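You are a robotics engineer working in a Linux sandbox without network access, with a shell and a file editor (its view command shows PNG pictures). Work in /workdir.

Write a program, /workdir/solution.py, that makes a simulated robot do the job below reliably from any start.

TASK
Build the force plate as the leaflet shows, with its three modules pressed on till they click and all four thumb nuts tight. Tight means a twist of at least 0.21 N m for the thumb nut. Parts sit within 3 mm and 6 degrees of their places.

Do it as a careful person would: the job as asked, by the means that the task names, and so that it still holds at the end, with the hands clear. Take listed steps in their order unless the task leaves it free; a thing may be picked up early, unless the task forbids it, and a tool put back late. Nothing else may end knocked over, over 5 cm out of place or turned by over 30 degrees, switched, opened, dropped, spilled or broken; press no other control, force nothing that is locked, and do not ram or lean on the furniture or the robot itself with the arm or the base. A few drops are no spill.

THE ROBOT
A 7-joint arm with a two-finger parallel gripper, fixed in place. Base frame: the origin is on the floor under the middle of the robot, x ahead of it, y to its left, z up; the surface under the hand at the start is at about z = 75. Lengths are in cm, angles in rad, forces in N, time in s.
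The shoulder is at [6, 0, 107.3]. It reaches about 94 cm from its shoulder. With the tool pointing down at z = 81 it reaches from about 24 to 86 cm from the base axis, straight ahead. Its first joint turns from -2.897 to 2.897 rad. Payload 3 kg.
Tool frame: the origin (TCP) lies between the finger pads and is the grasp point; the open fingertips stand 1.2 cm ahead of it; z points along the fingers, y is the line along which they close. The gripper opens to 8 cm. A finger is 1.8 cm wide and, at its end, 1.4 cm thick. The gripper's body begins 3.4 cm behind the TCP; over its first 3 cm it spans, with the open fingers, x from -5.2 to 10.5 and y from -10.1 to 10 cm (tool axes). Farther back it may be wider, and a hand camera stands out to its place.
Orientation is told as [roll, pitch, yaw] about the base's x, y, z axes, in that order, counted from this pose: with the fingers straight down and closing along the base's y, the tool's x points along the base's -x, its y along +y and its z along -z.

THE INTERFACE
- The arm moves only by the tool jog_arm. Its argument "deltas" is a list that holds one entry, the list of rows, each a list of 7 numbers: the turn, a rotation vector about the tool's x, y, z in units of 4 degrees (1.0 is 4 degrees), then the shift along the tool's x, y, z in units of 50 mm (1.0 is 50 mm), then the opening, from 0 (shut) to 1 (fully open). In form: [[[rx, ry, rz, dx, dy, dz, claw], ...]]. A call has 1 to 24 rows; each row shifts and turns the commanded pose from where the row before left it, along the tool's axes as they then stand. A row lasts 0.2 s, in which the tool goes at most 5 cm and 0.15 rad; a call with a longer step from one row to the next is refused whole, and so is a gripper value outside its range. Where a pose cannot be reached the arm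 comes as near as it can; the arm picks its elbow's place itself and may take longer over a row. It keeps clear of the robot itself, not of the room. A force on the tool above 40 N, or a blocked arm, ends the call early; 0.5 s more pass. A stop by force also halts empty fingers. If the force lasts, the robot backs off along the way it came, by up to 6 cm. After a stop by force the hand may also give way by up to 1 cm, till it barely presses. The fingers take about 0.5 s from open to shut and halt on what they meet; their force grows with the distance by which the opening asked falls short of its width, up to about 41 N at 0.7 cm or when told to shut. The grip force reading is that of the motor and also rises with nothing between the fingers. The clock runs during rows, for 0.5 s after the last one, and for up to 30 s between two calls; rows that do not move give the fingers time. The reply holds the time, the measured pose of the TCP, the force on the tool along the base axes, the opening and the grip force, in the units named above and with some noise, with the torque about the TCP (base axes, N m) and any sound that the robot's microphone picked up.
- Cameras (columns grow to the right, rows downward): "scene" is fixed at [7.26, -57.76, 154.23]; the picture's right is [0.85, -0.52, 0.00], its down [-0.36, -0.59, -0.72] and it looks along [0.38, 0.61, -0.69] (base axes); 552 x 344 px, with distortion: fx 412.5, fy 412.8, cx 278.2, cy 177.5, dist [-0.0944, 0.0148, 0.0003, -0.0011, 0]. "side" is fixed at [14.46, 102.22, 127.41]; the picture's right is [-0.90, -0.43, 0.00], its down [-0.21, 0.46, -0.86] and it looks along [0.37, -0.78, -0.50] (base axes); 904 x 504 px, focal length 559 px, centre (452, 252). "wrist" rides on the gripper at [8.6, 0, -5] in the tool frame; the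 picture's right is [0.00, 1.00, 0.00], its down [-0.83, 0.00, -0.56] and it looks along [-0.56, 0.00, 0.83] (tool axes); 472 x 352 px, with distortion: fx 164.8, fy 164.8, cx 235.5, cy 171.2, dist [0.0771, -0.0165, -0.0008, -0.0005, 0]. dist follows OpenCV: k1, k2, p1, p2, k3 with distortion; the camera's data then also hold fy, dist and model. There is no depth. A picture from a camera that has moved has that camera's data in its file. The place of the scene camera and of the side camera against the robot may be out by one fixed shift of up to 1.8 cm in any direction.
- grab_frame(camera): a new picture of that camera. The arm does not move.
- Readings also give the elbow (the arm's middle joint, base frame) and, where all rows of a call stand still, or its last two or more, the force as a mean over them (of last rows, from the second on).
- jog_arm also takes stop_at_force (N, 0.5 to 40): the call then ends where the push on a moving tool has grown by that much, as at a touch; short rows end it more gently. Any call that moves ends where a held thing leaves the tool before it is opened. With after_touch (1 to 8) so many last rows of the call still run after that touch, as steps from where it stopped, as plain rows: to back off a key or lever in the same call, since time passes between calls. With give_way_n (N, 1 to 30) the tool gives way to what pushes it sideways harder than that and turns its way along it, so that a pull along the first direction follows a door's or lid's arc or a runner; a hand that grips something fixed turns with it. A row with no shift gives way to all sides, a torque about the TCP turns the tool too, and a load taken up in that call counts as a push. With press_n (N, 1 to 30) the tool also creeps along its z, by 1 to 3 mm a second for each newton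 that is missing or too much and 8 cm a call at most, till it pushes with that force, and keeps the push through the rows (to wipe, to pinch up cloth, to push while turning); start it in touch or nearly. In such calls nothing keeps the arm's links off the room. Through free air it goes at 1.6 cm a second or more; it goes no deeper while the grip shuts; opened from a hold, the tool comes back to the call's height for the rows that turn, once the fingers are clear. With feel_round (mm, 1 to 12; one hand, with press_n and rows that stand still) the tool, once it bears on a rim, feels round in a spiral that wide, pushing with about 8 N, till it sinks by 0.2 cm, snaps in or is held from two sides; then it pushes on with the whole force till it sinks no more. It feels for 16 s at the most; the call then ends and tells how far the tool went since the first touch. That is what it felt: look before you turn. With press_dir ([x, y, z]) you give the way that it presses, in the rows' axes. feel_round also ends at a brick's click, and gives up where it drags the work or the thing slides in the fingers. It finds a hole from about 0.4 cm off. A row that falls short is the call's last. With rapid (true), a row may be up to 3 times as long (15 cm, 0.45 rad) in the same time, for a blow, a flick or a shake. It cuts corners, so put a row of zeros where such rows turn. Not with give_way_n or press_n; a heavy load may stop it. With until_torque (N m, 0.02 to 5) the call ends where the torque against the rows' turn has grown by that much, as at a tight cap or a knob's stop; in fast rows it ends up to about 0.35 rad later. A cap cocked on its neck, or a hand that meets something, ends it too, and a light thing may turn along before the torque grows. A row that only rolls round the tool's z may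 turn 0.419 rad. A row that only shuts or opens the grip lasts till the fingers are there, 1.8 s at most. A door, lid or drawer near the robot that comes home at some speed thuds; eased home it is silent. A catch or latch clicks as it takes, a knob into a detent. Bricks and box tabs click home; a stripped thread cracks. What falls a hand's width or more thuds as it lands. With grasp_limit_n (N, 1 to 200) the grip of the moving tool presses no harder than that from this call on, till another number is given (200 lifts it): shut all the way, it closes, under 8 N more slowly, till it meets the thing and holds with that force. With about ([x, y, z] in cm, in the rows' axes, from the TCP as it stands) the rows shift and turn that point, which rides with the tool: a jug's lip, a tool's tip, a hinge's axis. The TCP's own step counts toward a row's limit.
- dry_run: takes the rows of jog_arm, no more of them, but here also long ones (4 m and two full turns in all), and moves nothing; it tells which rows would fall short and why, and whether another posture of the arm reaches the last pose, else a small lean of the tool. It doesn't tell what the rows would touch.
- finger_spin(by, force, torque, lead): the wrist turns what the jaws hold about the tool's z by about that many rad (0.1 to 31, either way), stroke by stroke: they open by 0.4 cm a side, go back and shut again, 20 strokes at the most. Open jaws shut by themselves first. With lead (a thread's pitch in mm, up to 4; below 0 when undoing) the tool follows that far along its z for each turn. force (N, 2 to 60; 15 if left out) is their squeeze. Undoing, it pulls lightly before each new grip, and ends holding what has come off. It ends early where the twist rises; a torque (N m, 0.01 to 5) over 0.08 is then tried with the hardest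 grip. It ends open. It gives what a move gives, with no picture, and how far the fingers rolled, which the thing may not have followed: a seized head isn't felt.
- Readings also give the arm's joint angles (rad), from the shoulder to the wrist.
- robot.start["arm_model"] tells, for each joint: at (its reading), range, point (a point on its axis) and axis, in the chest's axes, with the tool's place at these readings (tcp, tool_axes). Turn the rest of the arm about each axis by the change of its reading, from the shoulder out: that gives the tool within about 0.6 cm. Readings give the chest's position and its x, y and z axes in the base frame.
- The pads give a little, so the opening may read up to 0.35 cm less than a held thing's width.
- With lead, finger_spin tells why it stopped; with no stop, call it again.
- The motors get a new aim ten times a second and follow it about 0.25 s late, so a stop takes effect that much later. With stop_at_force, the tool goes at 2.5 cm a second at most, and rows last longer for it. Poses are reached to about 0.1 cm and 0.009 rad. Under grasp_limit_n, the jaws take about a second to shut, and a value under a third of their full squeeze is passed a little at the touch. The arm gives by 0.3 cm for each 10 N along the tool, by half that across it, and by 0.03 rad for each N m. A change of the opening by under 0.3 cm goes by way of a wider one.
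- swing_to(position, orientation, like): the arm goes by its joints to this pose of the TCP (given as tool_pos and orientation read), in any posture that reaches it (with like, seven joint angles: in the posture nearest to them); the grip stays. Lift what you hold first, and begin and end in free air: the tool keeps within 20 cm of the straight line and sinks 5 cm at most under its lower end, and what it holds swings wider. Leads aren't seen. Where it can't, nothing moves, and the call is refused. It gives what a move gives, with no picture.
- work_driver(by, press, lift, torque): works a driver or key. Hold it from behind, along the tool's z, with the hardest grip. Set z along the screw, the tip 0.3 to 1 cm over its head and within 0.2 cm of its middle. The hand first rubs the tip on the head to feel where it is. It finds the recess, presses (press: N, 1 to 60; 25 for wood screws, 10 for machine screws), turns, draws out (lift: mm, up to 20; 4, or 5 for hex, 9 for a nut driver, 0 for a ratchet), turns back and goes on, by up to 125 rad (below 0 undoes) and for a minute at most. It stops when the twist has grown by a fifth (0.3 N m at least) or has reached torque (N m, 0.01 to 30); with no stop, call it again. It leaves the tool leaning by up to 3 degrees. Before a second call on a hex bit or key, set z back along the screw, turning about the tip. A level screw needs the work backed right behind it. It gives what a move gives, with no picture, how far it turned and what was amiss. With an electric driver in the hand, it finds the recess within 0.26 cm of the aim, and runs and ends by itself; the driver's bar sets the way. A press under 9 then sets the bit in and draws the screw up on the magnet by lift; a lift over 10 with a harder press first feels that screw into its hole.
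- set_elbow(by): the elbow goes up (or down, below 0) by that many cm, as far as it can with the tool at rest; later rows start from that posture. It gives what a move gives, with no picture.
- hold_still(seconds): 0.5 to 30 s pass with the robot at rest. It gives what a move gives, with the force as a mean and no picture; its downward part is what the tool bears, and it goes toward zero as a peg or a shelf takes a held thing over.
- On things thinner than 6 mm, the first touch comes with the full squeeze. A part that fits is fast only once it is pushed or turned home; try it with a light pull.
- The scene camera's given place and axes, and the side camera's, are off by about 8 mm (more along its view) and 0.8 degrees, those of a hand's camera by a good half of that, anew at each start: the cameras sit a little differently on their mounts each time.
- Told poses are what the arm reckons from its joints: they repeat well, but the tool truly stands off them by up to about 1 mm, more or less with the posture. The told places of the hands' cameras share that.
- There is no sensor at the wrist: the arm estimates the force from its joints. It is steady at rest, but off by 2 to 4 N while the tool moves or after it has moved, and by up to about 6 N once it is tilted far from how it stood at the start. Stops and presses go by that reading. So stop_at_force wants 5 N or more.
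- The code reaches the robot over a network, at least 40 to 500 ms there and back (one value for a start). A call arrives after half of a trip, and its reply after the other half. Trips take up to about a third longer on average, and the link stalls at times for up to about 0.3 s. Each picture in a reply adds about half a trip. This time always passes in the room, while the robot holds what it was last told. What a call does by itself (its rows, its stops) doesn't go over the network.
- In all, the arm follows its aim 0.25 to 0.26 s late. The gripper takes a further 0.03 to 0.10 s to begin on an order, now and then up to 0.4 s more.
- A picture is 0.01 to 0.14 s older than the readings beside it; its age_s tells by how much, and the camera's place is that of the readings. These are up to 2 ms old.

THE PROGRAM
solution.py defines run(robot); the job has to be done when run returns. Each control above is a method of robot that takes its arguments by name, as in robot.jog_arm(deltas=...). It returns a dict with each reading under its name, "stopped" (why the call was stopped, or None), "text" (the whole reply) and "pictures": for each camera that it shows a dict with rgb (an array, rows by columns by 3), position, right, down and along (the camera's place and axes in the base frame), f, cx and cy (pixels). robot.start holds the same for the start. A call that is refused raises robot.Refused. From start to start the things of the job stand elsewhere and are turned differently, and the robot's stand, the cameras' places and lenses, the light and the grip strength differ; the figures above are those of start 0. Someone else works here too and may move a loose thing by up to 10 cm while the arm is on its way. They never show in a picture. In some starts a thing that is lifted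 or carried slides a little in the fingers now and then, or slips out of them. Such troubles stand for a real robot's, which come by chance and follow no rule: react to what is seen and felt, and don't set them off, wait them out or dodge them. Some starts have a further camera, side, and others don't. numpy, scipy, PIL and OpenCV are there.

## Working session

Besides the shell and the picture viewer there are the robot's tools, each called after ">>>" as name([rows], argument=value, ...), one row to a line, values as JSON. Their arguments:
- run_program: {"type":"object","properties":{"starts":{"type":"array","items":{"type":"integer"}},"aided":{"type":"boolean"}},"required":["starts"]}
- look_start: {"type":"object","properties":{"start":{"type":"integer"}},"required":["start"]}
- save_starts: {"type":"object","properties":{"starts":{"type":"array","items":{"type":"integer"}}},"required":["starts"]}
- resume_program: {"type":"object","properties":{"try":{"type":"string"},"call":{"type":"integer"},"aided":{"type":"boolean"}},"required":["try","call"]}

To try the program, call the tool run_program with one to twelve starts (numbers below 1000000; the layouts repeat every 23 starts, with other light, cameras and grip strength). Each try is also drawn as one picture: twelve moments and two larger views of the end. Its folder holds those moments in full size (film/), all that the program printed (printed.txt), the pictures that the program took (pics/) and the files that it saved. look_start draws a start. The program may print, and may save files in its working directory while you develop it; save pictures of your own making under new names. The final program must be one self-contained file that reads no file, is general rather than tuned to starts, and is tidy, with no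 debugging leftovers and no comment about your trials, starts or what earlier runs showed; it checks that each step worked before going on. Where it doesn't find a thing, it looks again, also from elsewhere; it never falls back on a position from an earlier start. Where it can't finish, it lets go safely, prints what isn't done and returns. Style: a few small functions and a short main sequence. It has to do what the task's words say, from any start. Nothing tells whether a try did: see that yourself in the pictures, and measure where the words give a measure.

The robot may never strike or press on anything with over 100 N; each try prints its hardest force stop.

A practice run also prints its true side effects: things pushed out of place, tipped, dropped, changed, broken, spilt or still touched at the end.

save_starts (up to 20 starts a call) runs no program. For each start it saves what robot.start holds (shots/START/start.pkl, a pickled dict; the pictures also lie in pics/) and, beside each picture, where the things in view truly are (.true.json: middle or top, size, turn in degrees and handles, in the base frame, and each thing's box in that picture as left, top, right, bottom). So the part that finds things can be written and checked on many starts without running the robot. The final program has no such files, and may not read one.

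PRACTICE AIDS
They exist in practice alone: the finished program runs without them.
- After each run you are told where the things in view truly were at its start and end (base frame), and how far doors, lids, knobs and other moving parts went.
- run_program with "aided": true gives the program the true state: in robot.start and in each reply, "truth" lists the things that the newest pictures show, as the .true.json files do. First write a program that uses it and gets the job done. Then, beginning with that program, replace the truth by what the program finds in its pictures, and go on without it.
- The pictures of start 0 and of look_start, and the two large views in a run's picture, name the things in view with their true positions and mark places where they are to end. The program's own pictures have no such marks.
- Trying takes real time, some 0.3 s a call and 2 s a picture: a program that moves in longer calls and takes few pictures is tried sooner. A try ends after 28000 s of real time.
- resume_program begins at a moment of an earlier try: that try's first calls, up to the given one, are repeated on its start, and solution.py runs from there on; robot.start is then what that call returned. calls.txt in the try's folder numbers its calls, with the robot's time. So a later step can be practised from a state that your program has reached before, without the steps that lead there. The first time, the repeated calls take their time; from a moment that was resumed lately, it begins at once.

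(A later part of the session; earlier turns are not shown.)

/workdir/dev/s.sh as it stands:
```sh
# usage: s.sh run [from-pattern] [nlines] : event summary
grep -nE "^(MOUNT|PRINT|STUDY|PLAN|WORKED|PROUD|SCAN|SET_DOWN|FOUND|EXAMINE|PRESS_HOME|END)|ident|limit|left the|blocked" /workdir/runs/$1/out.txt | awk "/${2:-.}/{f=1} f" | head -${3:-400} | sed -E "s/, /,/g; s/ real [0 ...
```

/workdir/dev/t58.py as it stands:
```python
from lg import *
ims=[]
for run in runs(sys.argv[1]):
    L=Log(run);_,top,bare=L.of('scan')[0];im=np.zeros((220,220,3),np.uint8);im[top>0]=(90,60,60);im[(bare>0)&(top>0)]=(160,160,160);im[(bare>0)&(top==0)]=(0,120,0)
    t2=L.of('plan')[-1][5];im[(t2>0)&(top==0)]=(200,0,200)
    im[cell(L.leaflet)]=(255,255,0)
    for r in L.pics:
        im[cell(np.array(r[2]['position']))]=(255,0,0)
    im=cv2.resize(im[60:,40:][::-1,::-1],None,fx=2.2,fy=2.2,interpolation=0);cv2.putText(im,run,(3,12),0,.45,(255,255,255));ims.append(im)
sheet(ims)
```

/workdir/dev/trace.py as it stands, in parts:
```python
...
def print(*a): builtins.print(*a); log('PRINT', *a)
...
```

View /tmp/a.png

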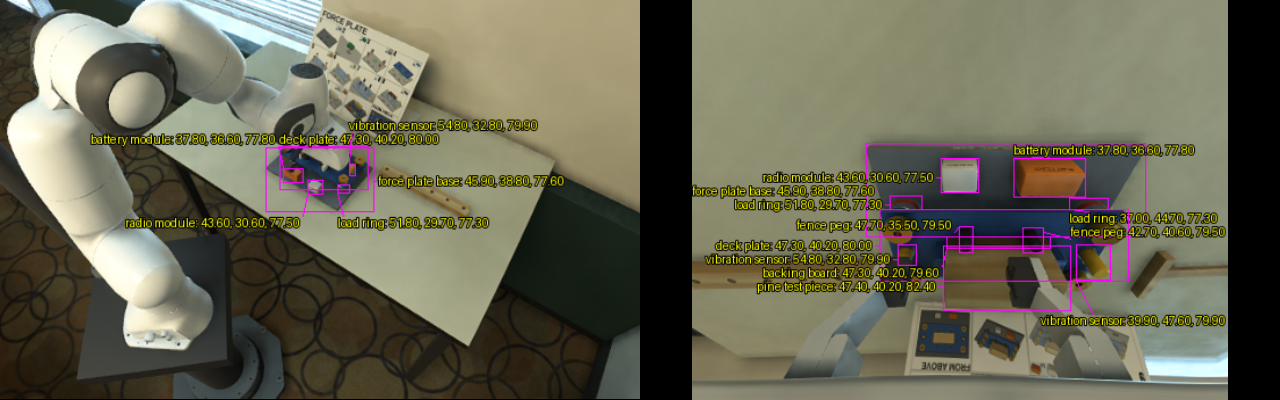

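>>> run_program(starts=[97,98,99,100,101,102,103,104,105,106,107,108])

```text
start 97: the program ran to its end; ended at 1547 s after 1065 calls; force stops 0; side effects: none; picture: runs/033_start97/film.png
truly, at the start (base frame, cm): force plate base middle [50.2, 49.7, 77.6], turned -45.0 degrees; load ring middle [40.3, 29.6, 76.1], turned -24.0 degrees; load ring middle [91.4, 13.1, 76.1], turned 141.0 degrees; load ring middle [74.6, 18.5, 76.1], turned 88.0 degrees; load ring middle [71.3, 4.9, 76.1], turned -141.0 degrees; deck plate middle [13.0, 76.5, 76.6], turned 103.0 degrees; fence peg middle [73.2, 49.3, 76.8], turned 159.0 degrees; fence peg middle [69.6, 55.2, 76.8], turned 82.0 degrees; fence peg middle [64.9, 21.3, 76.8], turned 23.0 degrees; fence peg middle [63.2, 10.6, 76.8], turned 48.0 degrees; vibration sensor middle [65.6, 53.7, 77.1], turned 13.0 degrees; vibration sensor middle [53.5, 18.7, 77.1], turned 170.0 degrees; backing board middle [28.7, 59.9, 75.6], turned 50.0 degrees; pine test piece middle [54.2, 66.6, 77.2], turned -46.0 degrees; amplifier module middle [39.2, 38.8, 75.9], turned 176.0 degrees; battery module middle [73.3, 10.8, 76.5], turned 117.0 degrees
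truly, at the end (base frame, cm): force plate base middle [50.2, 49.7, 77.6], turned -45.0 degrees; load ring middle [56.0, 40.7, 77.3], turned 10.0 degrees; load ring middle [47.1, 61.5, 77.3], turned 156.0 degrees; load ring middle [41.2, 55.6, 77.3], turned 156.0 degrees; load ring middle [71.3, 4.9, 76.1], turned -141.0 degrees; deck plate middle [51.6, 51.1, 80.0], turned -45.0 degrees; fence peg middle [56.4, 50.7, 79.5], turned 99.0 degrees; fence peg middle [46.9, 51.4, 79.5], turned -60.0 degrees; fence peg middle [52.0, 46.3, 79.5], turned 91.0 degrees; fence peg middle [51.2, 55.7, 79.5], turned 125.0 degrees; vibration sensor middle [59.1, 43.7, 79.9], turned -4.0 degrees; vibration sensor middle [44.2, 58.5, 79.9], turned -83.0 degrees; backing board middle [51.6, 51.1, 79.6], turned 135.0 degrees; pine test piece middle [51.7, 50.9, 82.4], turned -45.0 degrees; amplifier module middle [51.6, 51.1, 77.1], turned 135.0 degrees; battery module middle [42.0, 47.5, 77.8], turned 135.0 degrees
solution.py:1653: UserWarning: Gimbal lock detected. Setting third angle to zero since it is not possible to uniquely determine all angles.
  try: f(*a, **k)
FAILED 4 load ring no load ring was found
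The force plate is built.

start 98: the program ran to its end; ended at 1335 s after 745 calls; force stops 0; side effects: none; picture: runs/033_start98/film.png
truly, at the start (base frame, cm): force plate base middle [38.2, 46.6, 77.6], turned -48.0 degrees; load ring middle [55.6, 16.1, 76.1], turned 161.0 degrees; load ring middle [37.7, 18.3, 76.1], turned 156.0 degrees; load ring middle [61.3, 1.7, 76.1], turned 175.0 degrees; load ring middle [69.3, 10.2, 76.1], turned 159.0 degrees; deck plate middle [24.4, 73.7, 77.6], turned 22.0 degrees; fence peg middle [51.0, 9.3, 76.8], turned -9.0 degrees; fence peg middle [51.9, 51.9, 76.8], turned 174.0 degrees; fence peg middle [79.0, 32.8, 76.8], turned 159.0 degrees; fence peg middle [57.8, 21.5, 76.8], turned 29.0 degrees; vibration sensor middle [92.8, 19.2, 77.1], turned -81.0 degrees; vibration sensor middle [74.3, 33.8, 75.9], turned -53.0 degrees; backing board middle [12.2, 53.9, 75.6], turned 51.0 degrees; pine test piece middle [28.7, 33.0, 77.2], turned -70.0 degrees; amplifier module middle [46.6, 15.2, 75.9], turned 134.0 degrees; battery module middle [37.4, 26.3, 76.5], turned -45.0 degrees
truly, at the end (base frame, cm): force plate base middle [38.1, 46.7, 77.6], turned -48.0 degrees; load ring middle [35.7, 58.6, 77.3], turned -157.0 degrees; load ring middle [49.7, 43.0, 77.3], turned 167.0 degrees; load ring middle [29.4, 52.9, 77.3], turned -114.0 degrees; load ring middle [43.5, 37.4, 77.3], turned -173.0 degrees; deck plate middle [39.6, 48.0, 80.0], turned -48.0 degrees; fence peg middle [35.0, 48.6, 79.5], turned 28.0 degrees; fence peg middle [44.3, 47.4, 79.5], turned -174.0 degrees; fence peg middle [39.8, 43.2, 79.5], turned -99.0 degrees; fence peg middle [39.4, 52.7, 79.5],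 turned 75.0 degrees; vibration sensor middle [46.7, 40.2, 79.9], turned 108.0 degrees; vibration sensor middle [32.6, 55.8, 79.9], turned 118.0 degrees; backing board middle [39.6, 48.0, 79.6], turned 133.0 degrees; pine test piece middle [39.6, 48.0, 82.4], turned -48.0 degrees; amplifier module middle [39.6, 48.0, 77.1], turned 132.0 degrees; battery module middle [29.8, 44.8, 77.7], turned -48.0 degrees
The force plate is built.

start 99: the program ran to its end; ended at 2301 s after 1100 calls; force stops 0; side effects: none; picture: runs/033_start99/film.png
truly, at the start (base frame, cm): force plate base middle [35.4, 49.5, 77.6], turned -45.0 degrees; load ring middle [56.9, 30.1, 76.1], turned -108.0 degrees; load ring middle [30.8, 31.6, 76.1], turned -6.0 degrees; load ring middle [45.4, 20.3, 76.1], turned -167.0 degrees; load ring middle [70.7, 15.6, 76.1], turned -9.0 degrees; deck plate middle [20.4, 82.6, 77.4], turned -148.0 degrees; fence peg middle [39.1, 63.4, 76.8], turned 137.0 degrees; fence peg middle [48.1, 10.7, 76.8], turned -160.0 degrees; fence peg middle [59.3, 47.9, 75.7], turned -53.0 degrees; fence peg middle [51.1, 25.9, 76.8], turned -115.0 degrees; vibration sensor middle [68.7, 40.2, 77.1], turned 31.0 degrees; vibration sensor middle [53.0, 53.8, 77.1], turned -151.0 degrees; backing board middle [-2.0, 70.0, 75.6], turned 103.0 degrees; pine test piece middle [11.5, 61.6, 77.2], turned -86.0 degrees; amplifier module middle [24.3, 37.3, 75.9], turned -141.0 degrees; battery module middle [65.4, 23.2, 76.5], turned 0.0 degrees
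truly, at the end (base frame, cm): force plate base middle [35.2, 49.4, 77.6], turned -45.0 degrees; load ring middle [47.0, 46.4, 77.3], turned -93.0 degrees; load ring middle [26.3, 55.3, 77.3], turned 15.0 degrees; load ring middle [32.2, 61.3, 77.3], turned -152.0 degrees; load ring middle [41.1, 40.5, 77.3], turned 15.0 degrees; deck plate middle [36.7, 50.9, 80.0], turned 135.0 degrees; fence peg middle [37.1, 46.1, 79.5], turned -164.0 degrees; fence peg middle [41.3, 50.5, 79.5], turned -108.0 degrees; fence peg middle [36.3, 55.5, 79.5], turned 163.0 degrees; fence peg middle [32.0, 51.2, 79.5], turned -86.0 degrees; vibration sensor middle [29.2, 58.3, 79.9], turned 151.0 degrees; vibration sensor middle [44.1, 43.4, 79.9], turned 105.0 degrees; backing board middle [36.6, 50.9, 79.6], turned 135.0 degrees; pine test piece middle [36.8, 50.8, 82.4], turned -45.0 degrees; amplifier module middle [36.7, 50.8, 77.1], turned -46.0 degrees; battery module middle [27.0, 47.2, 77.7], turned -45.0 degrees
thumb nut: it slipped out of the fingers; trying again
thumb nut: it slipped out of the fingers; trying again
thumb nut: it slipped out of the fingers; trying again
solution.py:1653: UserWarning: Gimbal lock detected. Setting third angle to zero since it is not possible to uniquely determine all angles.
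  try: f(*a, **k)
thumb nut: it slipped out of the fingers; trying again
vibration sensor: it slipped out of the fingers; trying again
fence peg: it is not seen where it was; trying again
fence peg: it slipped out of the fingers; trying again
battery module: it slipped out of the fingers; trying again
battery module: it slipped out of the fingers; trying again
The force plate is built.

start 100: the program ran to its end; ended at 1240 s after 796 calls; force stops 1, the hardest at 40 N; side effects: none; picture: runs/033_start100/film.png
truly, at the start (base frame, cm): force plate base middle [45.2, 19.7, 77.6], turned -92.0 degrees; load ring middle [66.6, -17.2, 76.1], turned -19.0 degrees; load ring middle [58.9, -30.1, 76.1], turned -174.0 degrees; load ring middle [73.6, -11.1, 76.1], turned 87.0 degrees; load ring middle [53.7, -4.1, 76.1], turned -70.0 degrees; deck plate middle [47.5, 60.3, 78.1], turned 163.0 degrees; fence peg middle [58.4, 7.6, 76.8], turned 96.0 degrees; fence peg middle [35.9, -20.0, 76.8], turned 76.0 degrees; fence peg middle [54.8, -12.8, 76.8], turned -125.0 degrees; fence peg middle [49.0, -2.9, 76.8], turned 159.0 degrees; vibration sensor middle [45.3, -22.9, 77.1], turned -107.0 degrees; vibration sensor middle [40.2, -28.6, 77.1], turned 149.0 degrees; backing board middle [41.5, 68.3, 75.6], turned 17.0 degrees; pine test piece middle [40.5, 42.4, 77.2], turned 86.0 degrees; amplifier module middle [30.1, 26.4, 75.9], turned -61.0 degrees; battery module middle [34.2, -31.8, 76.5], turned -3.0 degrees
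truly, at the end (base frame, cm): force plate base middle [45.1, 19.6, 77.6], turned -92.0 degrees; load ring middle [51.0, 8.9, 77.3], turned 25.0 degrees; load ring middle [51.7, 30.0, 77.3], turned -131.0 degrees; load ring middle [42.7, 9.2, 77.3], turned 85.0 degrees; load ring middle [43.3, 30.2, 77.3], turned -12.0 degrees; deck plate middle [47.2, 19.6, 80.0], turned 88.0 degrees; fence peg middle [50.3, 23.1, 79.5], turned 139.0 degrees; fence peg middle [44.1, 16.0, 79.5], turned 135.0 degrees; fence peg middle [44.2, 23.3, 79.5], turned -81.0 degrees; fence peg middle [50.1, 16.0, 79.5], turned 171.0 degrees; vibration sensor middle [46.9, 9.1, 79.9], turned 11.0 degrees; vibration sensor middle [47.5, 30.2, 79.9], turned -77.0 degrees; backing board middle [47.1, 19.6, 79.6], turned -91.0 degrees; pine test piece middle [47.1, 19.5, 82.4], turned 88.0 degrees; amplifier module middle [30.1, 26.4, 75.9], turned -61.0 degrees; battery module middle [37.9, 24.0, 77.7], turned 89.0 degrees
FAILED 0 amplifier module no amplifier module was found
The force plate is built.

start 101: the program ran to its end; ended at 1183 s after 682 calls; force stops 0; side effects: none; picture: runs/033_start101/film.png
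truly, at the start (base frame, cm): force plate base middle [56.0, 26.0, 77.6], turned -89.0 degrees; load ring middle [58.0, -1.6, 76.1], turned 94.0 degrees; load ring middle [70.1, 27.4, 76.1], turned 14.0 degrees; load ring middle [50.0, -2.5, 76.1], turned -42.0 degrees; load ring middle [42.5, -12.9, 76.1], turned -78.0 degrees; deck plate middle [48.1, 72.3, 77.8], turned -18.0 degrees; fence peg middle [59.6, -9.3, 76.8], turned 19.0 degrees; fence peg middle [36.9, 26.4, 76.8], turned -143.0 degrees; fence peg middle [73.4, 10.3, 76.8], turned 62.0 degrees; fence peg middle [74.2, 17.9, 76.8], turned 117.0 degrees; vibration sensor middle [39.8, 11.8, 77.1], turned 26.0 degrees; vibration sensor middle [67.6, -25.9, 77.1], turned -123.0 degrees; backing board middle [44.2, 68.2, 75.6], turned -99.0 degrees; pine test piece middle [47.8, 50.3, 77.2], turned -118.0 degrees; amplifier module middle [39.2, 34.7, 75.9], turned 42.0 degrees; battery module middle [51.4, -13.7, 76.5], turned -6.0 degrees
truly, at the end (base frame, cm): force plate base middle [55.9, 26.0, 77.6], turned -89.0 degrees; load ring middle [62.3, 15.7, 77.3], turned 110.0 degrees; load ring middle [53.9, 15.4, 77.3], turned 61.0 degrees; load ring middle [53.4, 36.5, 77.3], turned -11.0 degrees; load ring middle [61.8, 36.6, 77.3], turned -30.0 degrees; deck plate middle [57.9, 26.0, 80.0], turned -88.0 degrees; fence peg middle [54.9, 22.3, 79.5], turned 66.0 degrees; fence peg middle [60.8, 29.7, 79.5], turned -153.0 degrees; fence peg middle [61.0, 22.5, 79.5], turned 95.0 degrees; fence peg middle [54.7, 29.6, 79.5], turned -46.0 degrees; vibration sensor middle [57.5, 36.6, 79.9], turned 104.0 degrees; vibration sensor middle [58.1, 15.5, 79.9], turned -13.0 degrees; backing board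 middle [57.8, 26.0, 79.6], turned -89.0 degrees; pine test piece middle [58.0, 25.9, 82.4], turned -88.0 degrees; amplifier module middle [57.9, 26.0, 77.1], turned 91.0 degrees; battery module middle [48.4, 30.0, 77.7], turned -89.0 degrees
The force plate is built.

start 102: the program ran to its end; ended at 2044 s after 1072 calls; force stops 0; side effects: none; picture: runs/033_start102/film.png
truly, at the start (base frame, cm): force plate base middle [54.5, 27.9, 77.6], turned -94.0 degrees; load ring middle [38.3, 24.3, 76.1], turned 35.0 degrees; load ring middle [37.8, 2.3, 76.1], turned -127.0 degrees; load ring middle [34.4, -24.9, 76.1], turned -40.0 degrees; load ring middle [71.9, -23.2, 76.1], turned 128.0 degrees; deck plate middle [59.8, 65.7, 77.7], turned -177.0 degrees; fence peg middle [49.7, 3.7, 76.8], turned 31.0 degrees; fence peg middle [72.6, 13.5, 76.8], turned 22.0 degrees; fence peg middle [57.8, 9.2, 76.8], turned 40.0 degrees; fence peg middle [72.0, 2.8, 76.8], turned 2.0 degrees; vibration sensor middle [36.7, -7.5, 77.1], turned 4.0 degrees; vibration sensor middle [37.1, -16.4, 77.1], turned 97.0 degrees; backing board middle [40.7, 69.2, 75.6], turned 108.0 degrees; pine test piece middle [42.0, 47.8, 77.2], turned 173.0 degrees; amplifier module middle [39.3, 11.5, 75.9], turned 159.0 degrees; battery module middle [53.6, -27.3, 76.5], turned 113.0 degrees
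truly, at the end (base frame, cm): force plate base middle [54.5, 27.9, 77.6], turned -94.0 degrees; load ring middle [53.0, 38.5, 77.3], turned 45.0 degrees; load ring middle [51.6, 17.6, 77.3], turned -174.0 degrees; load ring middle [59.9, 17.0, 77.3], turned 107.0 degrees; load ring middle [61.4, 37.9, 77.3], turned -152.0 degrees; deck plate middle [56.5, 27.7, 80.0], turned 86.0 degrees; fence peg middle [53.2, 24.3, 79.5], turned 52.0 degrees; fence peg middle [59.3, 23.9, 79.5], turned 76.0 degrees; fence peg middle [53.7, 31.4, 79.5], turned 151.0 degrees; fence peg middle [59.7, 31.0, 79.5], turned 49.0 degrees; vibration sensor middle [57.1, 38.2, 79.9], turned 155.0 degrees; vibration sensor middle [55.7, 17.1, 79.9], turned 74.0 degrees; backing board middle [56.5, 27.7, 79.6], turned 86.0 degrees; pine test piece middle [56.5, 27.6, 82.4], turned 87.0 degrees; amplifier module middle [56.5, 27.7, 77.1], turned -94.0 degrees; battery module middle [47.5, 32.5, 77.8], turned 86.0 degrees
load ring: it slipped out of the fingers; trying again
load ring: it slipped out of the fingers; trying again
solution.py:1653: UserWarning: Gimbal lock detected. Setting third angle to zero since it is not possible to uniquely determine all angles.
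  try: f(*a, **k)
vibration sensor: it slipped out of the fingers; trying again
vibration sensor: it slipped out of the fingers; trying again
vibration sensor: the fingers did not get a good hold; trying again
vibration sensor: it slipped out of the fingers; trying again
fence peg: something is in the way of the fingers; trying again
The force plate is built.

start 103: the program ran to its end; ended at 1386 s after 710 calls; force stops 1, the hardest at 40 N; side effects: none; picture: runs/033_start103/film.png
truly, at the start (base frame, cm): force plate base middle [31.7, 45.1, 77.6], turned -52.0 degrees; load ring middle [57.2, 15.0, 76.1], turned 69.0 degrees; load ring middle [50.4, 0.3, 76.1], turned -41.0 degrees; load ring middle [62.5, 1.3, 76.1], turned -94.0 degrees; load ring middle [61.0, 42.0, 76.1], turned -29.0 degrees; deck plate middle [12.8, 74.8, 77.9], turned 45.0 degrees; fence peg middle [52.2, 10.1, 76.8], turned -160.0 degrees; fence peg middle [63.8, 18.5, 76.8], turned -142.0 degrees; fence peg middle [47.8, 5.6, 76.8], turned -54.0 degrees; fence peg middle [54.7, 4.4, 76.8], turned 146.0 degrees; vibration sensor middle [81.2, 25.6, 77.1], turned 24.0 degrees; vibration sensor middle [50.7, 24.1, 77.1], turned -66.0 degrees; backing board middle [3.2, 51.6, 75.6], turned -97.0 degrees; pine test piece middle [22.8, 28.2, 77.2], turned 124.0 degrees; amplifier module middle [43.3, 20.4, 75.9], turned -137.0 degrees; battery module middle [48.9, 32.1, 76.5], turned -138.0 degrees
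truly, at the end (base frame, cm): force plate base middle [31.7, 45.0, 77.6], turned -52.0 degrees; load ring middle [30.0, 57.1, 77.3], turned 122.0 degrees; load ring middle [43.0, 40.5, 77.3], turned -5.0 degrees; load ring middle [23.5, 51.9, 77.3], turned -24.0 degrees; load ring middle [36.4, 35.4, 77.3], turned 24.0 degrees; deck plate middle [33.2, 46.2, 80.0], turned -52.0 degrees; fence peg middle [33.0, 41.5, 79.5], turned -112.0 degrees; fence peg middle [28.6, 47.2, 79.5], turned -90.0 degrees; fence peg middle [37.9, 45.2, 79.5], turned -9.0 degrees; fence peg middle [33.4, 51.0, 79.5], turned -150.0 degrees; vibration sensor middle [39.7, 38.0, 79.9], turned 168.0 degrees; vibration sensor middle [26.7, 54.5, 79.9], turned 33.0 degrees; backing board middle [33.2, 46.2, 79.6], turned -55.0 degrees; pine test piece middle [33.3, 46.1, 82.4], turned 128.0 degrees; amplifier module middle [33.2, 46.3, 77.1], turned -52.0 degrees; battery module middle [23.3, 43.8, 77.7], turned 128.0 degrees
The force plate is built.

start 104: the program ran to its end; ended at 1176 s after 687 calls; force stops 0; side effects: none; picture: runs/033_start104/film.png
truly, at the start (base frame, cm): force plate base middle [63.5, 31.7, 77.6], turned -112.0 degrees; load ring middle [80.0, -9.1, 76.1], turned -172.0 degrees; load ring middle [55.3, -6.3, 76.1], turned 177.0 degrees; load ring middle [45.9, 23.5, 76.1], turned 67.0 degrees; load ring middle [83.1, -14.7, 76.1], turned 7.0 degrees; deck plate middle [64.9, 67.5, 78.2], turned -126.0 degrees; fence peg middle [61.9, 4.9, 76.8], turned 25.0 degrees; fence peg middle [55.0, 8.0, 76.8], turned 62.0 degrees; fence peg middle [59.2, -11.7, 76.8], turned -79.0 degrees; fence peg middle [73.0, -20.2, 76.8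], turned 149.0 degrees; vibration sensor middle [58.1, -1.1, 77.1], turned -171.0 degrees; vibration sensor middle [55.1, 12.1, 77.1], turned 162.0 degrees; backing board middle [46.9, 70.8, 75.6], turned -122.0 degrees; pine test piece middle [44.7, 57.2, 77.2], turned 153.0 degrees; amplifier module middle [62.4, -5.7, 75.9], turned -175.0 degrees; battery module middle [63.0, -24.2, 76.5], turned -83.0 degrees
truly, at the end (base frame, cm): force plate base middle [63.5, 31.7, 77.6], turned -111.0 degrees; load ring middle [65.4, 19.6, 77.3], turned -148.0 degrees; load ring middle [65.3, 42.3, 77.3], turned -114.0 degrees; load ring middle [73.1, 39.3, 77.3], turned 0.0 degrees; load ring middle [57.6, 22.7, 77.3], turned 91.0 degrees; deck plate middle [65.3, 31.0, 80.0], turned -111.0 degrees; fence peg middle [66.9, 26.5, 79.5], turned 49.0 degrees; fence peg middle [69.5, 33.2, 79.5], turned 71.0 degrees; fence peg middle [63.8, 35.4, 79.5], turned -23.0 degrees; fence peg middle [61.2, 28.7, 79.5], turned -172.0 degrees; vibration sensor middle [61.6, 21.2, 79.9], turned -102.0 degrees; vibration sensor middle [69.1, 40.8, 79.9], turned -146.0 degrees; backing board middle [65.4, 30.9, 79.6], turned -111.0 degrees; pine test piece middle [65.2, 30.9, 82.4], turned 69.0 degrees; amplifier module middle [65.3, 30.9, 77.1], turned -111.0 degrees; battery module middle [58.2, 38.2, 77.8], turned -112.0 degrees
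The force plate is built.

start 105: the program ran to its end; ended at 2206 s after 1101 calls; force stops 1, the hardest at 40 N; side effects: none; picture: runs/033_start105/film.png
truly, at the start (base frame, cm): force plate base middle [45.2, 39.3, 77.6], turned -49.0 degrees; load ring middle [63.5, 22.9, 76.1], turned -127.0 degrees; load ring middle [66.7, 10.4, 76.1], turned -56.0 degrees; load ring middle [46.4, 17.2, 76.1], turned 104.0 degrees; load ring middle [80.8, -0.7, 76.1], turned -99.0 degrees; deck plate middle [27.8, 79.4, 78.1], turned -85.0 degrees; fence peg middle [62.6, 15.9, 76.8], turned 159.0 degrees; fence peg middle [80.0, 27.4, 76.8], turned -21.0 degrees; fence peg middle [57.1, 49.5, 76.8], turned -165.0 degrees; fence peg middle [65.6, 40.9, 76.8], turned 161.0 degrees; vibration sensor middle [68.4, 20.7, 77.1], turned 28.0 degrees; vibration sensor middle [74.6, 13.4, 77.1], turned -73.0 degrees; backing board middle [8.7, 61.0, 75.6], turned -151.0 degrees; pine test piece middle [21.8, 51.3, 77.2], turned -120.0 degrees; amplifier module middle [24.4, 37.3, 75.9], turned 151.0 degrees; battery module middle [62.9, -0.2, 76.5], turned 128.0 degrees
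truly, at the end (base frame, cm): force plate base middle [45.0, 39.2, 77.6], turned -48.0 degrees; load ring middle [56.6, 35.5, 77.3], turned -140.0 degrees; load ring middle [42.7, 51.2, 77.3], turned 37.0 degrees; load ring middle [50.4, 29.9, 77.3], turned 102.0 degrees; load ring middle [36.4, 45.6, 77.3], turned -43.0 degrees; deck plate middle [46.5, 40.5, 80.0], turned 132.0 degrees; fence peg middle [46.4, 45.2, 79.5], turned -138.0 degrees; fence peg middle [46.6, 35.8, 79.5], turned 59.0 degrees; fence peg middle [41.9, 41.1, 79.5], turned -137.0 degrees; fence peg middle [51.2, 39.8, 79.5], turned -142.0 degrees; vibration sensor middle [39.6, 48.3, 79.9], turned 133.0 degrees; vibration sensor middle [53.5, 32.7, 79.9], turned -60.0 degrees; backing board middle [46.5, 40.5, 79.6], turned 132.0 degrees; pine test piece middle [46.6, 40.4, 82.4], turned -48.0 degrees; amplifier module middle [46.5, 40.5, 77.1], turned 131.0 degrees; battery module middle [36.7, 37.4, 77.7], turned 132.0 degrees
load ring: it slipped out of the fingers; trying again
thumb nut: it slipped out of the fingers; trying again
thumb nut: it slipped out of the fingers; trying again
solution.py:1653: UserWarning: Gimbal lock detected. Setting third angle to zero since it is not possible to uniquely determine all angles.
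  try: f(*a, **k)
vibration sensor: it slipped out of the fingers; trying again
battery module: it slipped out of the fingers; trying again
The force plate is built.

start 106: the program ran to its end; ended at 1336 s after 702 calls; force stops 0; side effects: none; picture: runs/033_start106/film.png
truly, at the start (base frame, cm): force plate base middle [39.8, 53.6, 77.6], turned 137.0 degrees; load ring middle [74.4, 37.2, 76.1], turned -26.0 degrees; load ring middle [84.4, 17.7, 76.1], turned 55.0 degrees; load ring middle [57.4, 19.6, 76.1], turned 168.0 degrees; load ring middle [36.2, 26.1, 76.1], turned 66.0 degrees; deck plate middle [5.3, 83.8, 76.6], turned -146.0 degrees; fence peg middle [32.5, 40.5, 76.8], turned 120.0 degrees; fence peg middle [29.3, 28.8, 76.8], turned 90.0 degrees; fence peg middle [57.8, 47.8, 76.8], turned 84.0 degrees; fence peg middle [49.3, 23.7, 76.8], turned -59.0 degrees; vibration sensor middle [60.3, 25.0, 77.1], turned -73.0 degrees; vibration sensor middle [50.6, 31.0, 77.1], turned -85.0 degrees; backing board middle [22.5, 43.0, 75.6], turned -64.0 degrees; pine test piece middle [5.3, 61.4, 77.2], turned -12.0 degrees; amplifier module middle [56.3, 34.0, 75.9], turned -43.0 degrees; battery module middle [70.9, 17.4, 76.5], turned 73.0 degrees
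truly, at the end (base frame, cm): force plate base middle [39.7, 53.6, 77.6], turned 137.0 degrees; load ring middle [27.9, 56.3, 77.3], turned -25.0 degrees; load ring middle [33.6, 62.4, 77.3], turned 146.0 degrees; load ring middle [43.1, 41.8, 77.3], turned -162.0 degrees; load ring middle [48.9, 47.9, 77.3], turned 68.0 degrees; deck plate middle [38.4, 52.1, 80.0], turned 137.0 degrees; fence peg middle [37.9, 56.8, 79.5], turned -163.0 degrees; fence peg middle [33.7, 52.4, 79.5], turned 123.0 degrees; fence peg middle [43.1, 52.0, 79.5], turned 148.0 degrees; fence peg middle [38.9, 47.5, 79.5], turned -12.0 degrees; vibration sensor middle [46.0, 45.0, 79.9], turned 47.0 degrees; vibration sensor middle [30.7, 59.3, 79.9], turned 24.0 degrees; backing board middle [38.4, 52.2, 79.6], turned -43.0 degrees; pine test piece middle [38.4, 52.2, 82.4], turned -43.0 degrees; amplifier module middle [38.4, 52.1, 77.1], turned -43.0 degrees; battery module middle [47.8, 56.0, 77.8], turned -44.0 degrees
The force plate is built.

start 107: the program ran to its end; ended at 1256 s after 767 calls; force stops 0; side effects: none; picture: runs/033_start107/film.png
truly, at the start (base frame, cm): force plate base middle [42.4, 35.4, 77.6], turned -45.0 degrees; load ring middle [74.5, 33.9, 76.1], turned -88.0 degrees; load ring middle [83.5, 7.5, 76.1], turned -42.0 degrees; load ring middle [53.7, 44.9, 76.1], turned -68.0 degrees; load ring middle [64.1, 19.4, 76.1], turned -96.0 degrees; deck plate middle [21.8, 60.0, 78.1], turned -69.0 degrees; fence peg middle [34.3, 17.9, 76.8], turned -106.0 degrees; fence peg middle [49.8, 0.1, 76.8], turned -147.0 degrees; fence peg middle [57.9, 0.7, 76.8], turned 87.0 degrees; fence peg middle [70.7, 8.0, 76.8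], turned -165.0 degrees; vibration sensor middle [67.9, 31.6, 77.1], turned -172.0 degrees; vibration sensor middle [80.2, 22.4, 77.1], turned 111.0 degrees; backing board middle [1.3, 65.9, 75.6], turned 49.0 degrees; pine test piece middle [14.2, 42.7, 77.2], turned -38.0 degrees; amplifier module middle [63.4, -5.8, 75.9], turned 64.0 degrees; battery module middle [74.8, -5.6, 76.5], turned -100.0 degrees
truly, at the end (base frame, cm): force plate base middle [42.3, 35.3, 77.6], turned -45.0 degrees; load ring middle [33.3, 41.1, 77.3], turned -74.0 degrees; load ring middle [39.3, 47.1, 77.3], turned -42.0 degrees; load ring middle [48.2, 26.3, 77.3], turned 7.0 degrees; load ring middle [54.2, 32.3, 77.3], turned -81.0 degrees; deck plate middle [43.7, 36.6, 80.0], turned 135.0 degrees; fence peg middle [43.3, 41.3, 79.5], turned -60.0 degrees; fence peg middle [39.0, 37.1, 79.5], turned -101.0 degrees; fence peg middle [48.4, 36.3, 79.5], turned 51.0 degrees; fence peg middle [44.1, 31.9, 79.5], turned -90.0 degrees; vibration sensor middle [51.2, 29.2, 79.9], turned 143.0 degrees; vibration sensor middle [36.3, 44.0, 79.9], turned -131.0 degrees; backing board middle [43.8, 36.7, 79.6], turned 135.0 degrees; pine test piece middle [43.8, 36.6, 82.4], turned -45.0 degrees; amplifier module middle [43.7, 36.7, 77.1], turned 135.0 degrees; battery module middle [34.1, 33.0, 77.7], turned -45.0 degrees
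fence peg: it slipped out of the fingers; trying again
solution.py:1653: UserWarning: Gimbal lock detected. Setting third angle to zero since it is not possible to uniquely determine all angles.
  try: f(*a, **k)
backing board: it slipped out of the fingers; trying again
The force plate is built.

start 108: the program ran to its end; ended at 1222 s after 751 calls; force stops 1, the hardest at 40 N; side effects: none; picture: runs/033_start108/film.png
truly, at the start (base frame, cm): force plate base middle [47.3, 35.9, 77.6], turned -3.0 degrees; load ring middle [45.5, 4.8, 76.1], turned -30.0 degrees; load ring middle [42.8, -3.3, 76.1], turned -154.0 degrees; load ring middle [54.0, -12.5, 76.1], turned -88.0 degrees; load ring middle [81.9, -5.4, 76.1], turned 75.0 degrees; deck plate middle [45.8, 76.2, 77.4], turned -159.0 degrees; fence peg middle [42.0, 14.2, 76.8], turned -19.0 degrees; fence peg middle [50.2, -2.6, 76.8], turned -154.0 degrees; fence peg middle [51.0, 8.1, 76.8], turned -83.0 degrees; fence peg middle [37.8, 21.7, 76.8], turned -148.0 degrees; vibration sensor middle [66.9, -15.0, 77.1], turned -17.0 degrees; vibration sensor middle [75.1, 2.0, 77.1], turned 153.0 degrees; backing board middle [39.4, 68.2, 75.6], turned -76.0 degrees; pine test piece middle [42.3, 52.6, 77.2], turned 151.0 degrees; amplifier module middle [39.2, -22.2, 75.9], turned -104.0 degrees; battery module middle [32.3, 2.1, 76.5], turned -11.0 degrees
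truly, at the end (base frame, cm): force plate base middle [47.2, 35.7, 77.6], turned -4.0 degrees; load ring middle [57.5, 32.9, 77.3], turned -4.0 degrees; load ring middle [58.1, 41.2, 77.3], turned -98.0 degrees; load ring middle [37.1, 42.6, 77.3], turned -17.0 degrees; load ring middle [36.5, 34.2, 77.3], turned 131.0 degrees; deck plate middle [47.2, 37.8, 80.0], turned 176.0 degrees; fence peg middle [43.4, 34.9, 79.5], turned 7.0 degrees; fence peg middle [50.6, 34.5, 79.5], turned -113.0 degrees; fence peg middle [51.1, 40.6, 79.5], turned -45.0 degrees; fence peg middle [43.8, 41.0, 79.5], turned -137.0 degrees; vibration sensor middle [36.8, 38.5, 79.9], turned -7.0 degrees; vibration sensor middle [57.7, 37.0, 79.9], turned 148.0 degrees; backing board middle [47.4, 37.7, 79.6], turned -4.0 degrees; pine test piece middle [47.3, 37.7, 82.4], turned 175.0 degrees; amplifier module middle [47.3, 37.7, 77.1], turned -4.0 degrees; battery module middle [42.5, 28.6, 77.7], turned -4.0 degrees
The force plate is built.
```

```bash
cd /workdir; for r in 100 103 105 108; do grep -B2 "limit" runs/033_start$r/out.txt | sed -E "s/ q \[[^]]*\]//; s/ T \[[^]]*\]//; s/, /,/g" | cut -c1-150; done; bash dev/s.sh 033_start100 "MOUNT 0" 26; bash dev/s.sh 033_start97 "MOUNT 4" 60 | cut -c1-110
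```

```text
  short 0.29
 #767 4 {'press_n': 28} 1200.0 [37.65,24.22,80.46] [0.0,0.003,0.232] F [-12.4,-1.9,29.6] g 0.0 24.8  {'heard': 'snap'} (3.1s)
 #768 1  1200.9 [37.77,24.22,80.46] [0.0,0.003,0.232] F [0.0,-1.8,2.1] g 0.0 0.0 stopped in row 1: the force on the tool passed its limit at 40 N (the
  short 0.31
 #682 4 {'press_n': 28} 1338.5 [23.09,43.65,80.45] [0.002,0.01,0.918] F [-10.7,-15.7,29.7] g 0.0 19.8  {'heard': 'snap'} (5.4s)
 #683 1  1339.8 [23.28,43.81,80.47] [0.002,0.01,0.916] F [-1.1,-0.8,0.3] g 0.0 0.1 stopped in row 1: the force on the tool passed its limit at 40 N (t
  short 0.32
 #1094 4 {'press_n': 28} 2197.0 [42.14,31.05,80.04] [0.005,0.005,1.513] F [-12.1,-10.5,28.3] g 0.0 17.0   (3.8s)
 #1095 1  2198.2 [42.18,31.14,80.05] [0.005,0.005,1.513] F [-1.3,-1.3,1.8] g 0.0 0.1 stopped in row 1: the force on the tool passed its limit at 40 N 
  short 0.22
 #722 4 {'press_n': 28} 1181.0 [42.39,28.84,80.37] [-0.007,-0.005,1.503] F [-3.1,1.4,27.8] g 0.0 21.9  {'heard': 'snap'} (4.4s)
 #723 1  1181.9 [42.35,28.76,80.39] [-0.004,-0.003,1.503] F [0.1,-0.6,-1.2] g 0.0 0.0 stopped in row 1: the force on the tool passed its limit at 40 N
28:MOUNT 0 amplifier module t 25.6 call 24
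29:SCAN 0.0
57:SCAN 0.5
82:SCAN 0.25
111:PRINT FAILED 0 amplifier module no amplifier module was found
116:MOUNT 1 load ring t 108.4 call 106
117:EXAMINE load ring [53.7 -4. 76.1]
121: ident [(0.7,[53.7,-4.0,76.1]),(0.06,[50.5,-13.7,76.1]),(0.03,[66.2,-16.3,76.1])]
122:FOUND load ring [53.71,-4.02,75.01] [0.0,-0.0,0.0]
124:PLAN load ring 210 cost 0.0 [-4.8,47.9,76.5,34.8,0.0,-0.0] open 5.0 
144:WORKED load ring -0.03 [-0.1,-0.03,0.03,-0.22,0.43,0.04]
149:PROUD load ring 0.06 [0.87,0.4]
150:MOUNT 2 load ring t 145.0 call 126
151:EXAMINE load ring [ 59.1 -30. 76.1]
155: ident [(0.76,[59.1,-30.0,76.1]),(0.71,[66.7,-17.0,76.1])]
156:FOUND load ring [59.07,-29.97,75.0] [0.0,-0.0,0.6]
158:PLAN load ring 418 cost 0.0 [-29.5,60.9,76.5,60.0,0.0,-0.0] open 5.0 
179:WORKED load ring 0.01 [-0.09,0.01,-0.01,0.15,-0.19,-0.08]
184:PROUD load ring 0.11 [0.89,0.47]
185:MOUNT 3 load ring t 183.9 call 147
186:EXAMINE load ring [ 73.8 -11. 76.1]
190: ident [(0.83,[73.7,-11.0,76.1]),(0.72,[66.6,-17.1,76.1])]
191:FOUND load ring [73.68,-11.03,75.01] [0.0,0.0,0.0]
193:PLAN load ring 29 cost 1.2 [-9.3,68.6,76.6,99.3,9.9,1.6] open 5.0 
210:WORKED load ring 0.12 [0.01,-0.06,-0.13,0.08,-0.23,0.05]
215:PROUD load ring 0.03 [0.91,0.53]
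201:MOUNT 4 load ring t 189.9 call 139
202:EXAMINE load ring [64.9 45. 76.1]
206: ident [(0.22,[65.7,45.8,76.1]),(0.01,[81.5,36.7,76.1])]
210: ident [(0.16,[65.7,45.5,76.1]),(0.09,[64.5,32.7,76.1]),(0.06,[64.3,49.3,76.1])]
211:FOUND load ring None
212:SCAN 0.0
243:EXAMINE load ring [71.3 5.1 76.1]
248: ident [(0.05,[76.0,9.7,76.1]),(0.03,[70.0,4.7,76.1])]
249:FOUND load ring None
250:EXAMINE load ring [41.9 46.9 77.3]
254: ident []
255:FOUND load ring None
256:SCAN 0.5
287:EXAMINE load ring [71.3 5. 76.1]
292: ident [(0.18,[73.3,5.1,76.1]),(0.03,[54.7,11.7,76.7])]
296: ident [(0.03,[69.0,7.9,76.7])]
297:FOUND load ring None
298:EXAMINE load ring [52. 62.6 76.7]
302: ident [(0.12,[50.6,63.4,76.7]),(0.11,[60.1,53.6,76.1]),(0.08,[60.4,62.7,76.7])]
306: ident [(0.15,[59.3,55.3,76.1]),(0.1,[61.7,64.4,76.7]),(0.08,[64.9,60.1,76.1])]
307:FOUND load ring None
308:EXAMINE load ring [41.6 48.4 77.9]
312: ident []
316: ident [(0.12,[59.0,61.6,76.7]),(0.06,[62.9,45.3,77.3]),(0.04,[52.3,61.3,77.9])]
317:FOUND load ring None
318:EXAMINE load ring [64.5 33.2 76.7]
322: ident [(0.15,[65.6,44.6,76.1]),(0.07,[62.2,48.3,77.9])]
326: ident [(0.41,[64.2,32.7,76.7]),(0.17,[70.1,44.7,76.7]),(0.04,[85.1,34.4,76.7])]
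340:STUDY load ring 5 score 0.26 [65.03,32.28,76.61] [-141.9,90.0,0.0] low -0.07
341:FOUND load ring None
342:EXAMINE load ring [77.1 41.5 76.7]
346: ident [(0.29,[64.0,33.0,76.7]),(0.29,[72.0,45.2,76.1]),(0.17,[68.9,45.3,76.7])]
350: ident [(0.53,[64.1,32.9,76.7]),(0.13,[83.9,34.9,76.7]),(0.12,[71.3,45.8,76.7])]
354: ident [(0.13,[80.7,38.6,76.7]),(0.13,[82.3,37.0,76.7]),(0.09,[84.1,34.8,76.7])]
355:FOUND load ring None
356:EXAMINE load ring [61.1 63.3 76.7]
360: ident [(0.28,[53.0,61.3,76.1]),(0.11,[55.4,69.9,76.7]),(0.09,[62.7,51.7,76.7])]
364: ident [(0.16,[51.3,63.7,76.7]),(0.1,[52.6,62.4,76.7]),(0.08,[60.9,53.0,76.1])]
368: ident [(0.13,[60.3,54.3,76.1]),(0.11,[59.7,62.5,76.7]),(0.07,[64.8,60.0,76.7])]
369:FOUND load ring None
370:EXAMINE load ring [60.1 9.2 76.7]
374: ident [(0.11,[56.8,9.5,76.1]),(0.01,[77.4,7.3,76.1]),(0.0,[67.5,10.0,76.1])]
378: ident []
379:FOUND load ring None
380:SCAN 0.25
411:EXAMINE load ring [71.3 5. 76.1]
416: ident []
420: ident [(0.27,[64.3,1.5,76.7])]
424: ident [(0.04,[69.2,-3.3,76.1])]
428: ident [(0.18,[66.5,-0.6,76.1]),(0.08,[68.3,-2.2,76.7])]
429:FOUND load ring None
430:EXAMINE load ring [64.8 34.1 76.7]
434: ident [(0.1,[66.0,44.9,76.7]),(0.05,[49.7,38.2,77.9]),(0.03,[83.8,35.4,76.7])]
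438: ident [(0.14,[63.0,33.2,76.7]),(0.09,[66.0,44.0,76.1]),(0.06,[70.7,13.8,76.7])]
439:FOUND load ring None
440:EXAMINE load ring [86.3 1. 76.7]
444: ident [(0.11,[71.3,5.1,76.7])]
448: ident []
449:FOUND load ring None
450:EXAMINE load ring [36.2 29.6 76.7]
```

```bash
cd /workdir/dev; cat t36.py
```

```text
# usage: t36.py run x y z first last : crops round a point in the nearest views
from lg import *
L=Log(sys.argv[1]);p=np.array([float(a) for a in sys.argv[2:5]]);k=[v for n,v in KINDS.items() if sys.argv[7] in n][0]
V=[(i,L.view(i)) for i in range(int(sys.argv[5]),min(int(sys.argv[6]),len(L.pics)))]
V=[(i,v) for i,v in V if (v.pixels(p[None])>10).all() and (v.pixels(p[None])<v.size-10).all()]
V=sorted(sorted(V,key=lambda a:norm(a[1].camera[:3,3]-p))[:6],key=FIRST)
T=shift(*(p-k.middle))
sheet([crop(v,[(k,T)],size=260,pad=28,text=str(i),dots=False) for i,v in V]+[crop(v,[(k,T)],size=260,pad=28,dots=False,mask=v.label(k.colour)/3) for i,v in V])
```

```bash
cd /workdir/dev; python t36.py 033_start97 71.3 4.9 76.1 0 200 ring; cp /tmp/a.png /tmp/b.png; python t36.py 033_start100 30.1 26.4 75.9 0 40 ampl; python -c "
import cv2,numpy as np
cv2.imwrite('/tmp/a.png',np.vstack([cv2.imread('/tmp/b.png'),cv2.imread('/tmp/a.png')]))"; grep SURVEY ../runs/033*/out.txt | sed 's/.*start//; s/:SURVEY.*\] \[/ [/'
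```

```text
100/out.txt [ 4.784686    0.02857447 -0.1684823 ]
101/out.txt [ 5.066719   -0.0417552  -0.15522385]
102/out.txt [ 4.9021263   0.01172113 -0.18112898]
103/out.txt [ 5.0631495e+00 -1.8148422e-03 -1.6562939e-01]
104/out.txt [ 4.9884615   0.04445601 -0.2256279 ]
105/out.txt [ 5.1263933  -0.08393359 -0.09500265]
106/out.txt [ 4.9526224  -0.05004263 -0.14361763]
107/out.txt [ 5.0304203  -0.03162479 -0.16279387]
108/out.txt [ 4.9075375  -0.03079534 -0.14999676]
97/out.txt [ 5.2212305  -0.01835537 -0.1276586 ]
98/out.txt [ 5.1189647  -0.0087471  -0.17395592]
99/out.txt [ 4.9708652  -0.04022408 -0.173347  ]
```

View /tmp/a.png

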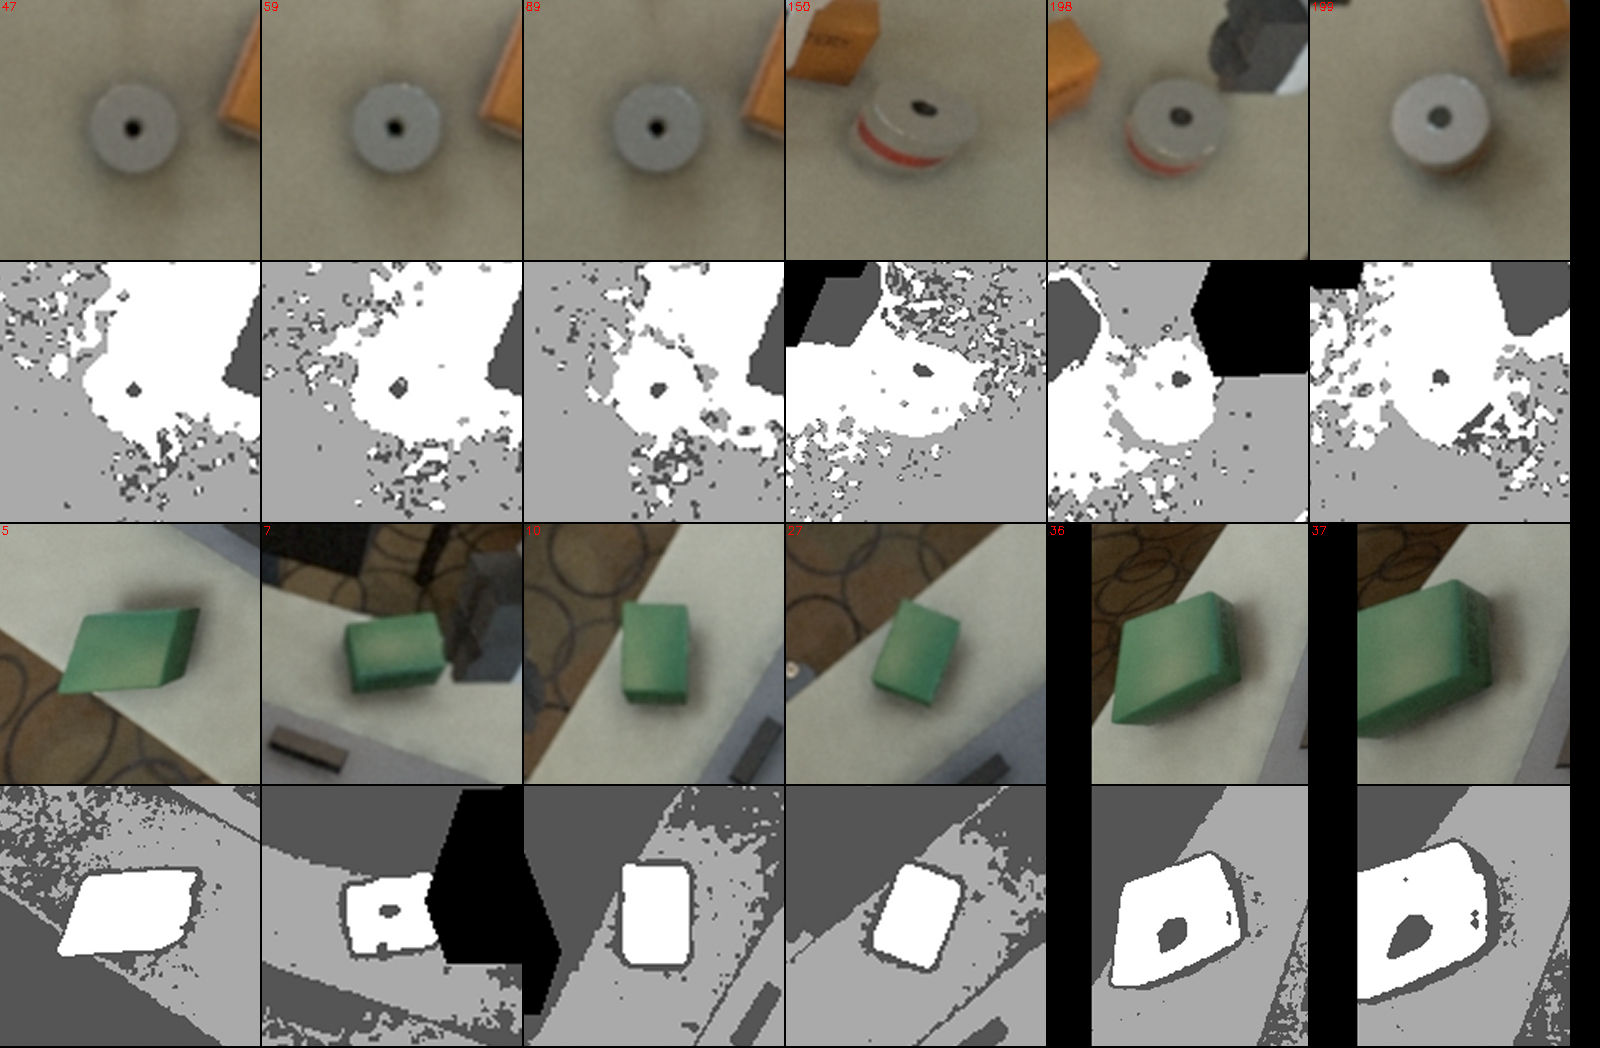

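```bash
cd /workdir/dev; cat > t60.py <<'EOF'
import glob,re,collections,numpy as np
S=collections.defaultdict(list);scans=collections.Counter();N=0
for f in sorted(glob.glob('../runs/0[123]*/out.txt')):
    run=f.split('/')[2]
    if run<'017':continue
    N+=1;kind=None;last=None;trouble=set();cur=None
    for l in open(f):
        if l.startswith('MOUNT'): cur=re.match(r'MOUNT \d+ (.*) t ',l)[1]
        elif l.startswith('PRINT'): trouble.add(cur)
        elif l.startswith('  ident'): m=re.search(r'\(([\d.]+)',l);last=float(m[1]) if m else 0
        elif l.startswith('FOUND') and 'None' not in l and cur not in trouble: S[cur].append((last,run.replace('_start','/')))
        elif l.startswith('SCAN') and cur not in trouble and not(cur.startswith('amp') and '0.0' in l): scans[cur,run.replace('_start','/')]+=1
print(N)
for k,v in S.items(): v.sort();print(k,len(v),np.percentile([a for a,_ in v],[2,10,50]).round(2),v[:4])
print(dict(scans))
EOF
python t60.py; rm /tmp/a.png; python t58.py 033; ls ../shots | wc -l; du -sh ../runs
```

```text
86
amplifier module 64 [0.88 0.89 0.9 ] [(0.86, '019/10'), (0.88, '025/79'), (0.88, '032/89'), (0.89, '019/21')]
load ring 197 [0.66 0.73 0.81] [(0.59, '032/90'), (0.64, '032/87'), (0.65, '025/31'), (0.65, '033/107')]
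deck plate 61 [0.47 0.5  0.92] [(0.46, '032/86'), (0.47, '019/20'), (0.49, '023/54'), (0.49, '023/58')]
thumb nut 196 [0.7  0.72 0.77] [(0.65, '033/108'), (0.68, '033/98'), (0.69, '023/61'), (0.7, '019/11')]
vibration sensor 109 [0.71 0.74 0.76] [(0.7, '025/31'), (0.7, '032/85'), (0.71, '025/79'), (0.72, '023/52')]
fence peg 177 [0.54 0.57 0.65] [(0.45, '033/99'), (0.53, '019/11'), (0.53, '019/11'), (0.53, '019/21')]
backing board 58 [0.71 0.81 0.88] [(0.68, '025/81'), (0.71, '033/99'), (0.73, '032/89'), (0.74, '033/104')]
pine test piece 58 [0.63 0.81 0.85] [(0.46, '033/97'), (0.62, '023/65'), (0.69, '019/48'), (0.76, '023/72')]
battery module 62 [0.75 0.8  0.84] [(0.47, '033/97'), (0.75, '033/103'), (0.76, '025/78'), (0.77, '032/93')]
radio module 58 [0.84 0.85 0.86] [(0.84, '019/14'), (0.84, '019/48'), (0.84, '032/93'), (0.85, '019/22')]
{('backing board', '019/20'): 1, ('fence peg', '019/21'): 3, ('amplifier module', '023/54'): 1, ('amplifier module', '025/31'): 1, ('battery module', '025/31'): 1, ('amplifier module', '025/77'): 1, ('backing board', '032/89'): 1, ('amplifier module', '033/100'): 2, ('deck plate', '033/100'): 2, ('load ring', '033/97'): 3, ('battery module', '033/97'): 2}
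27
7.6G	../runs
```

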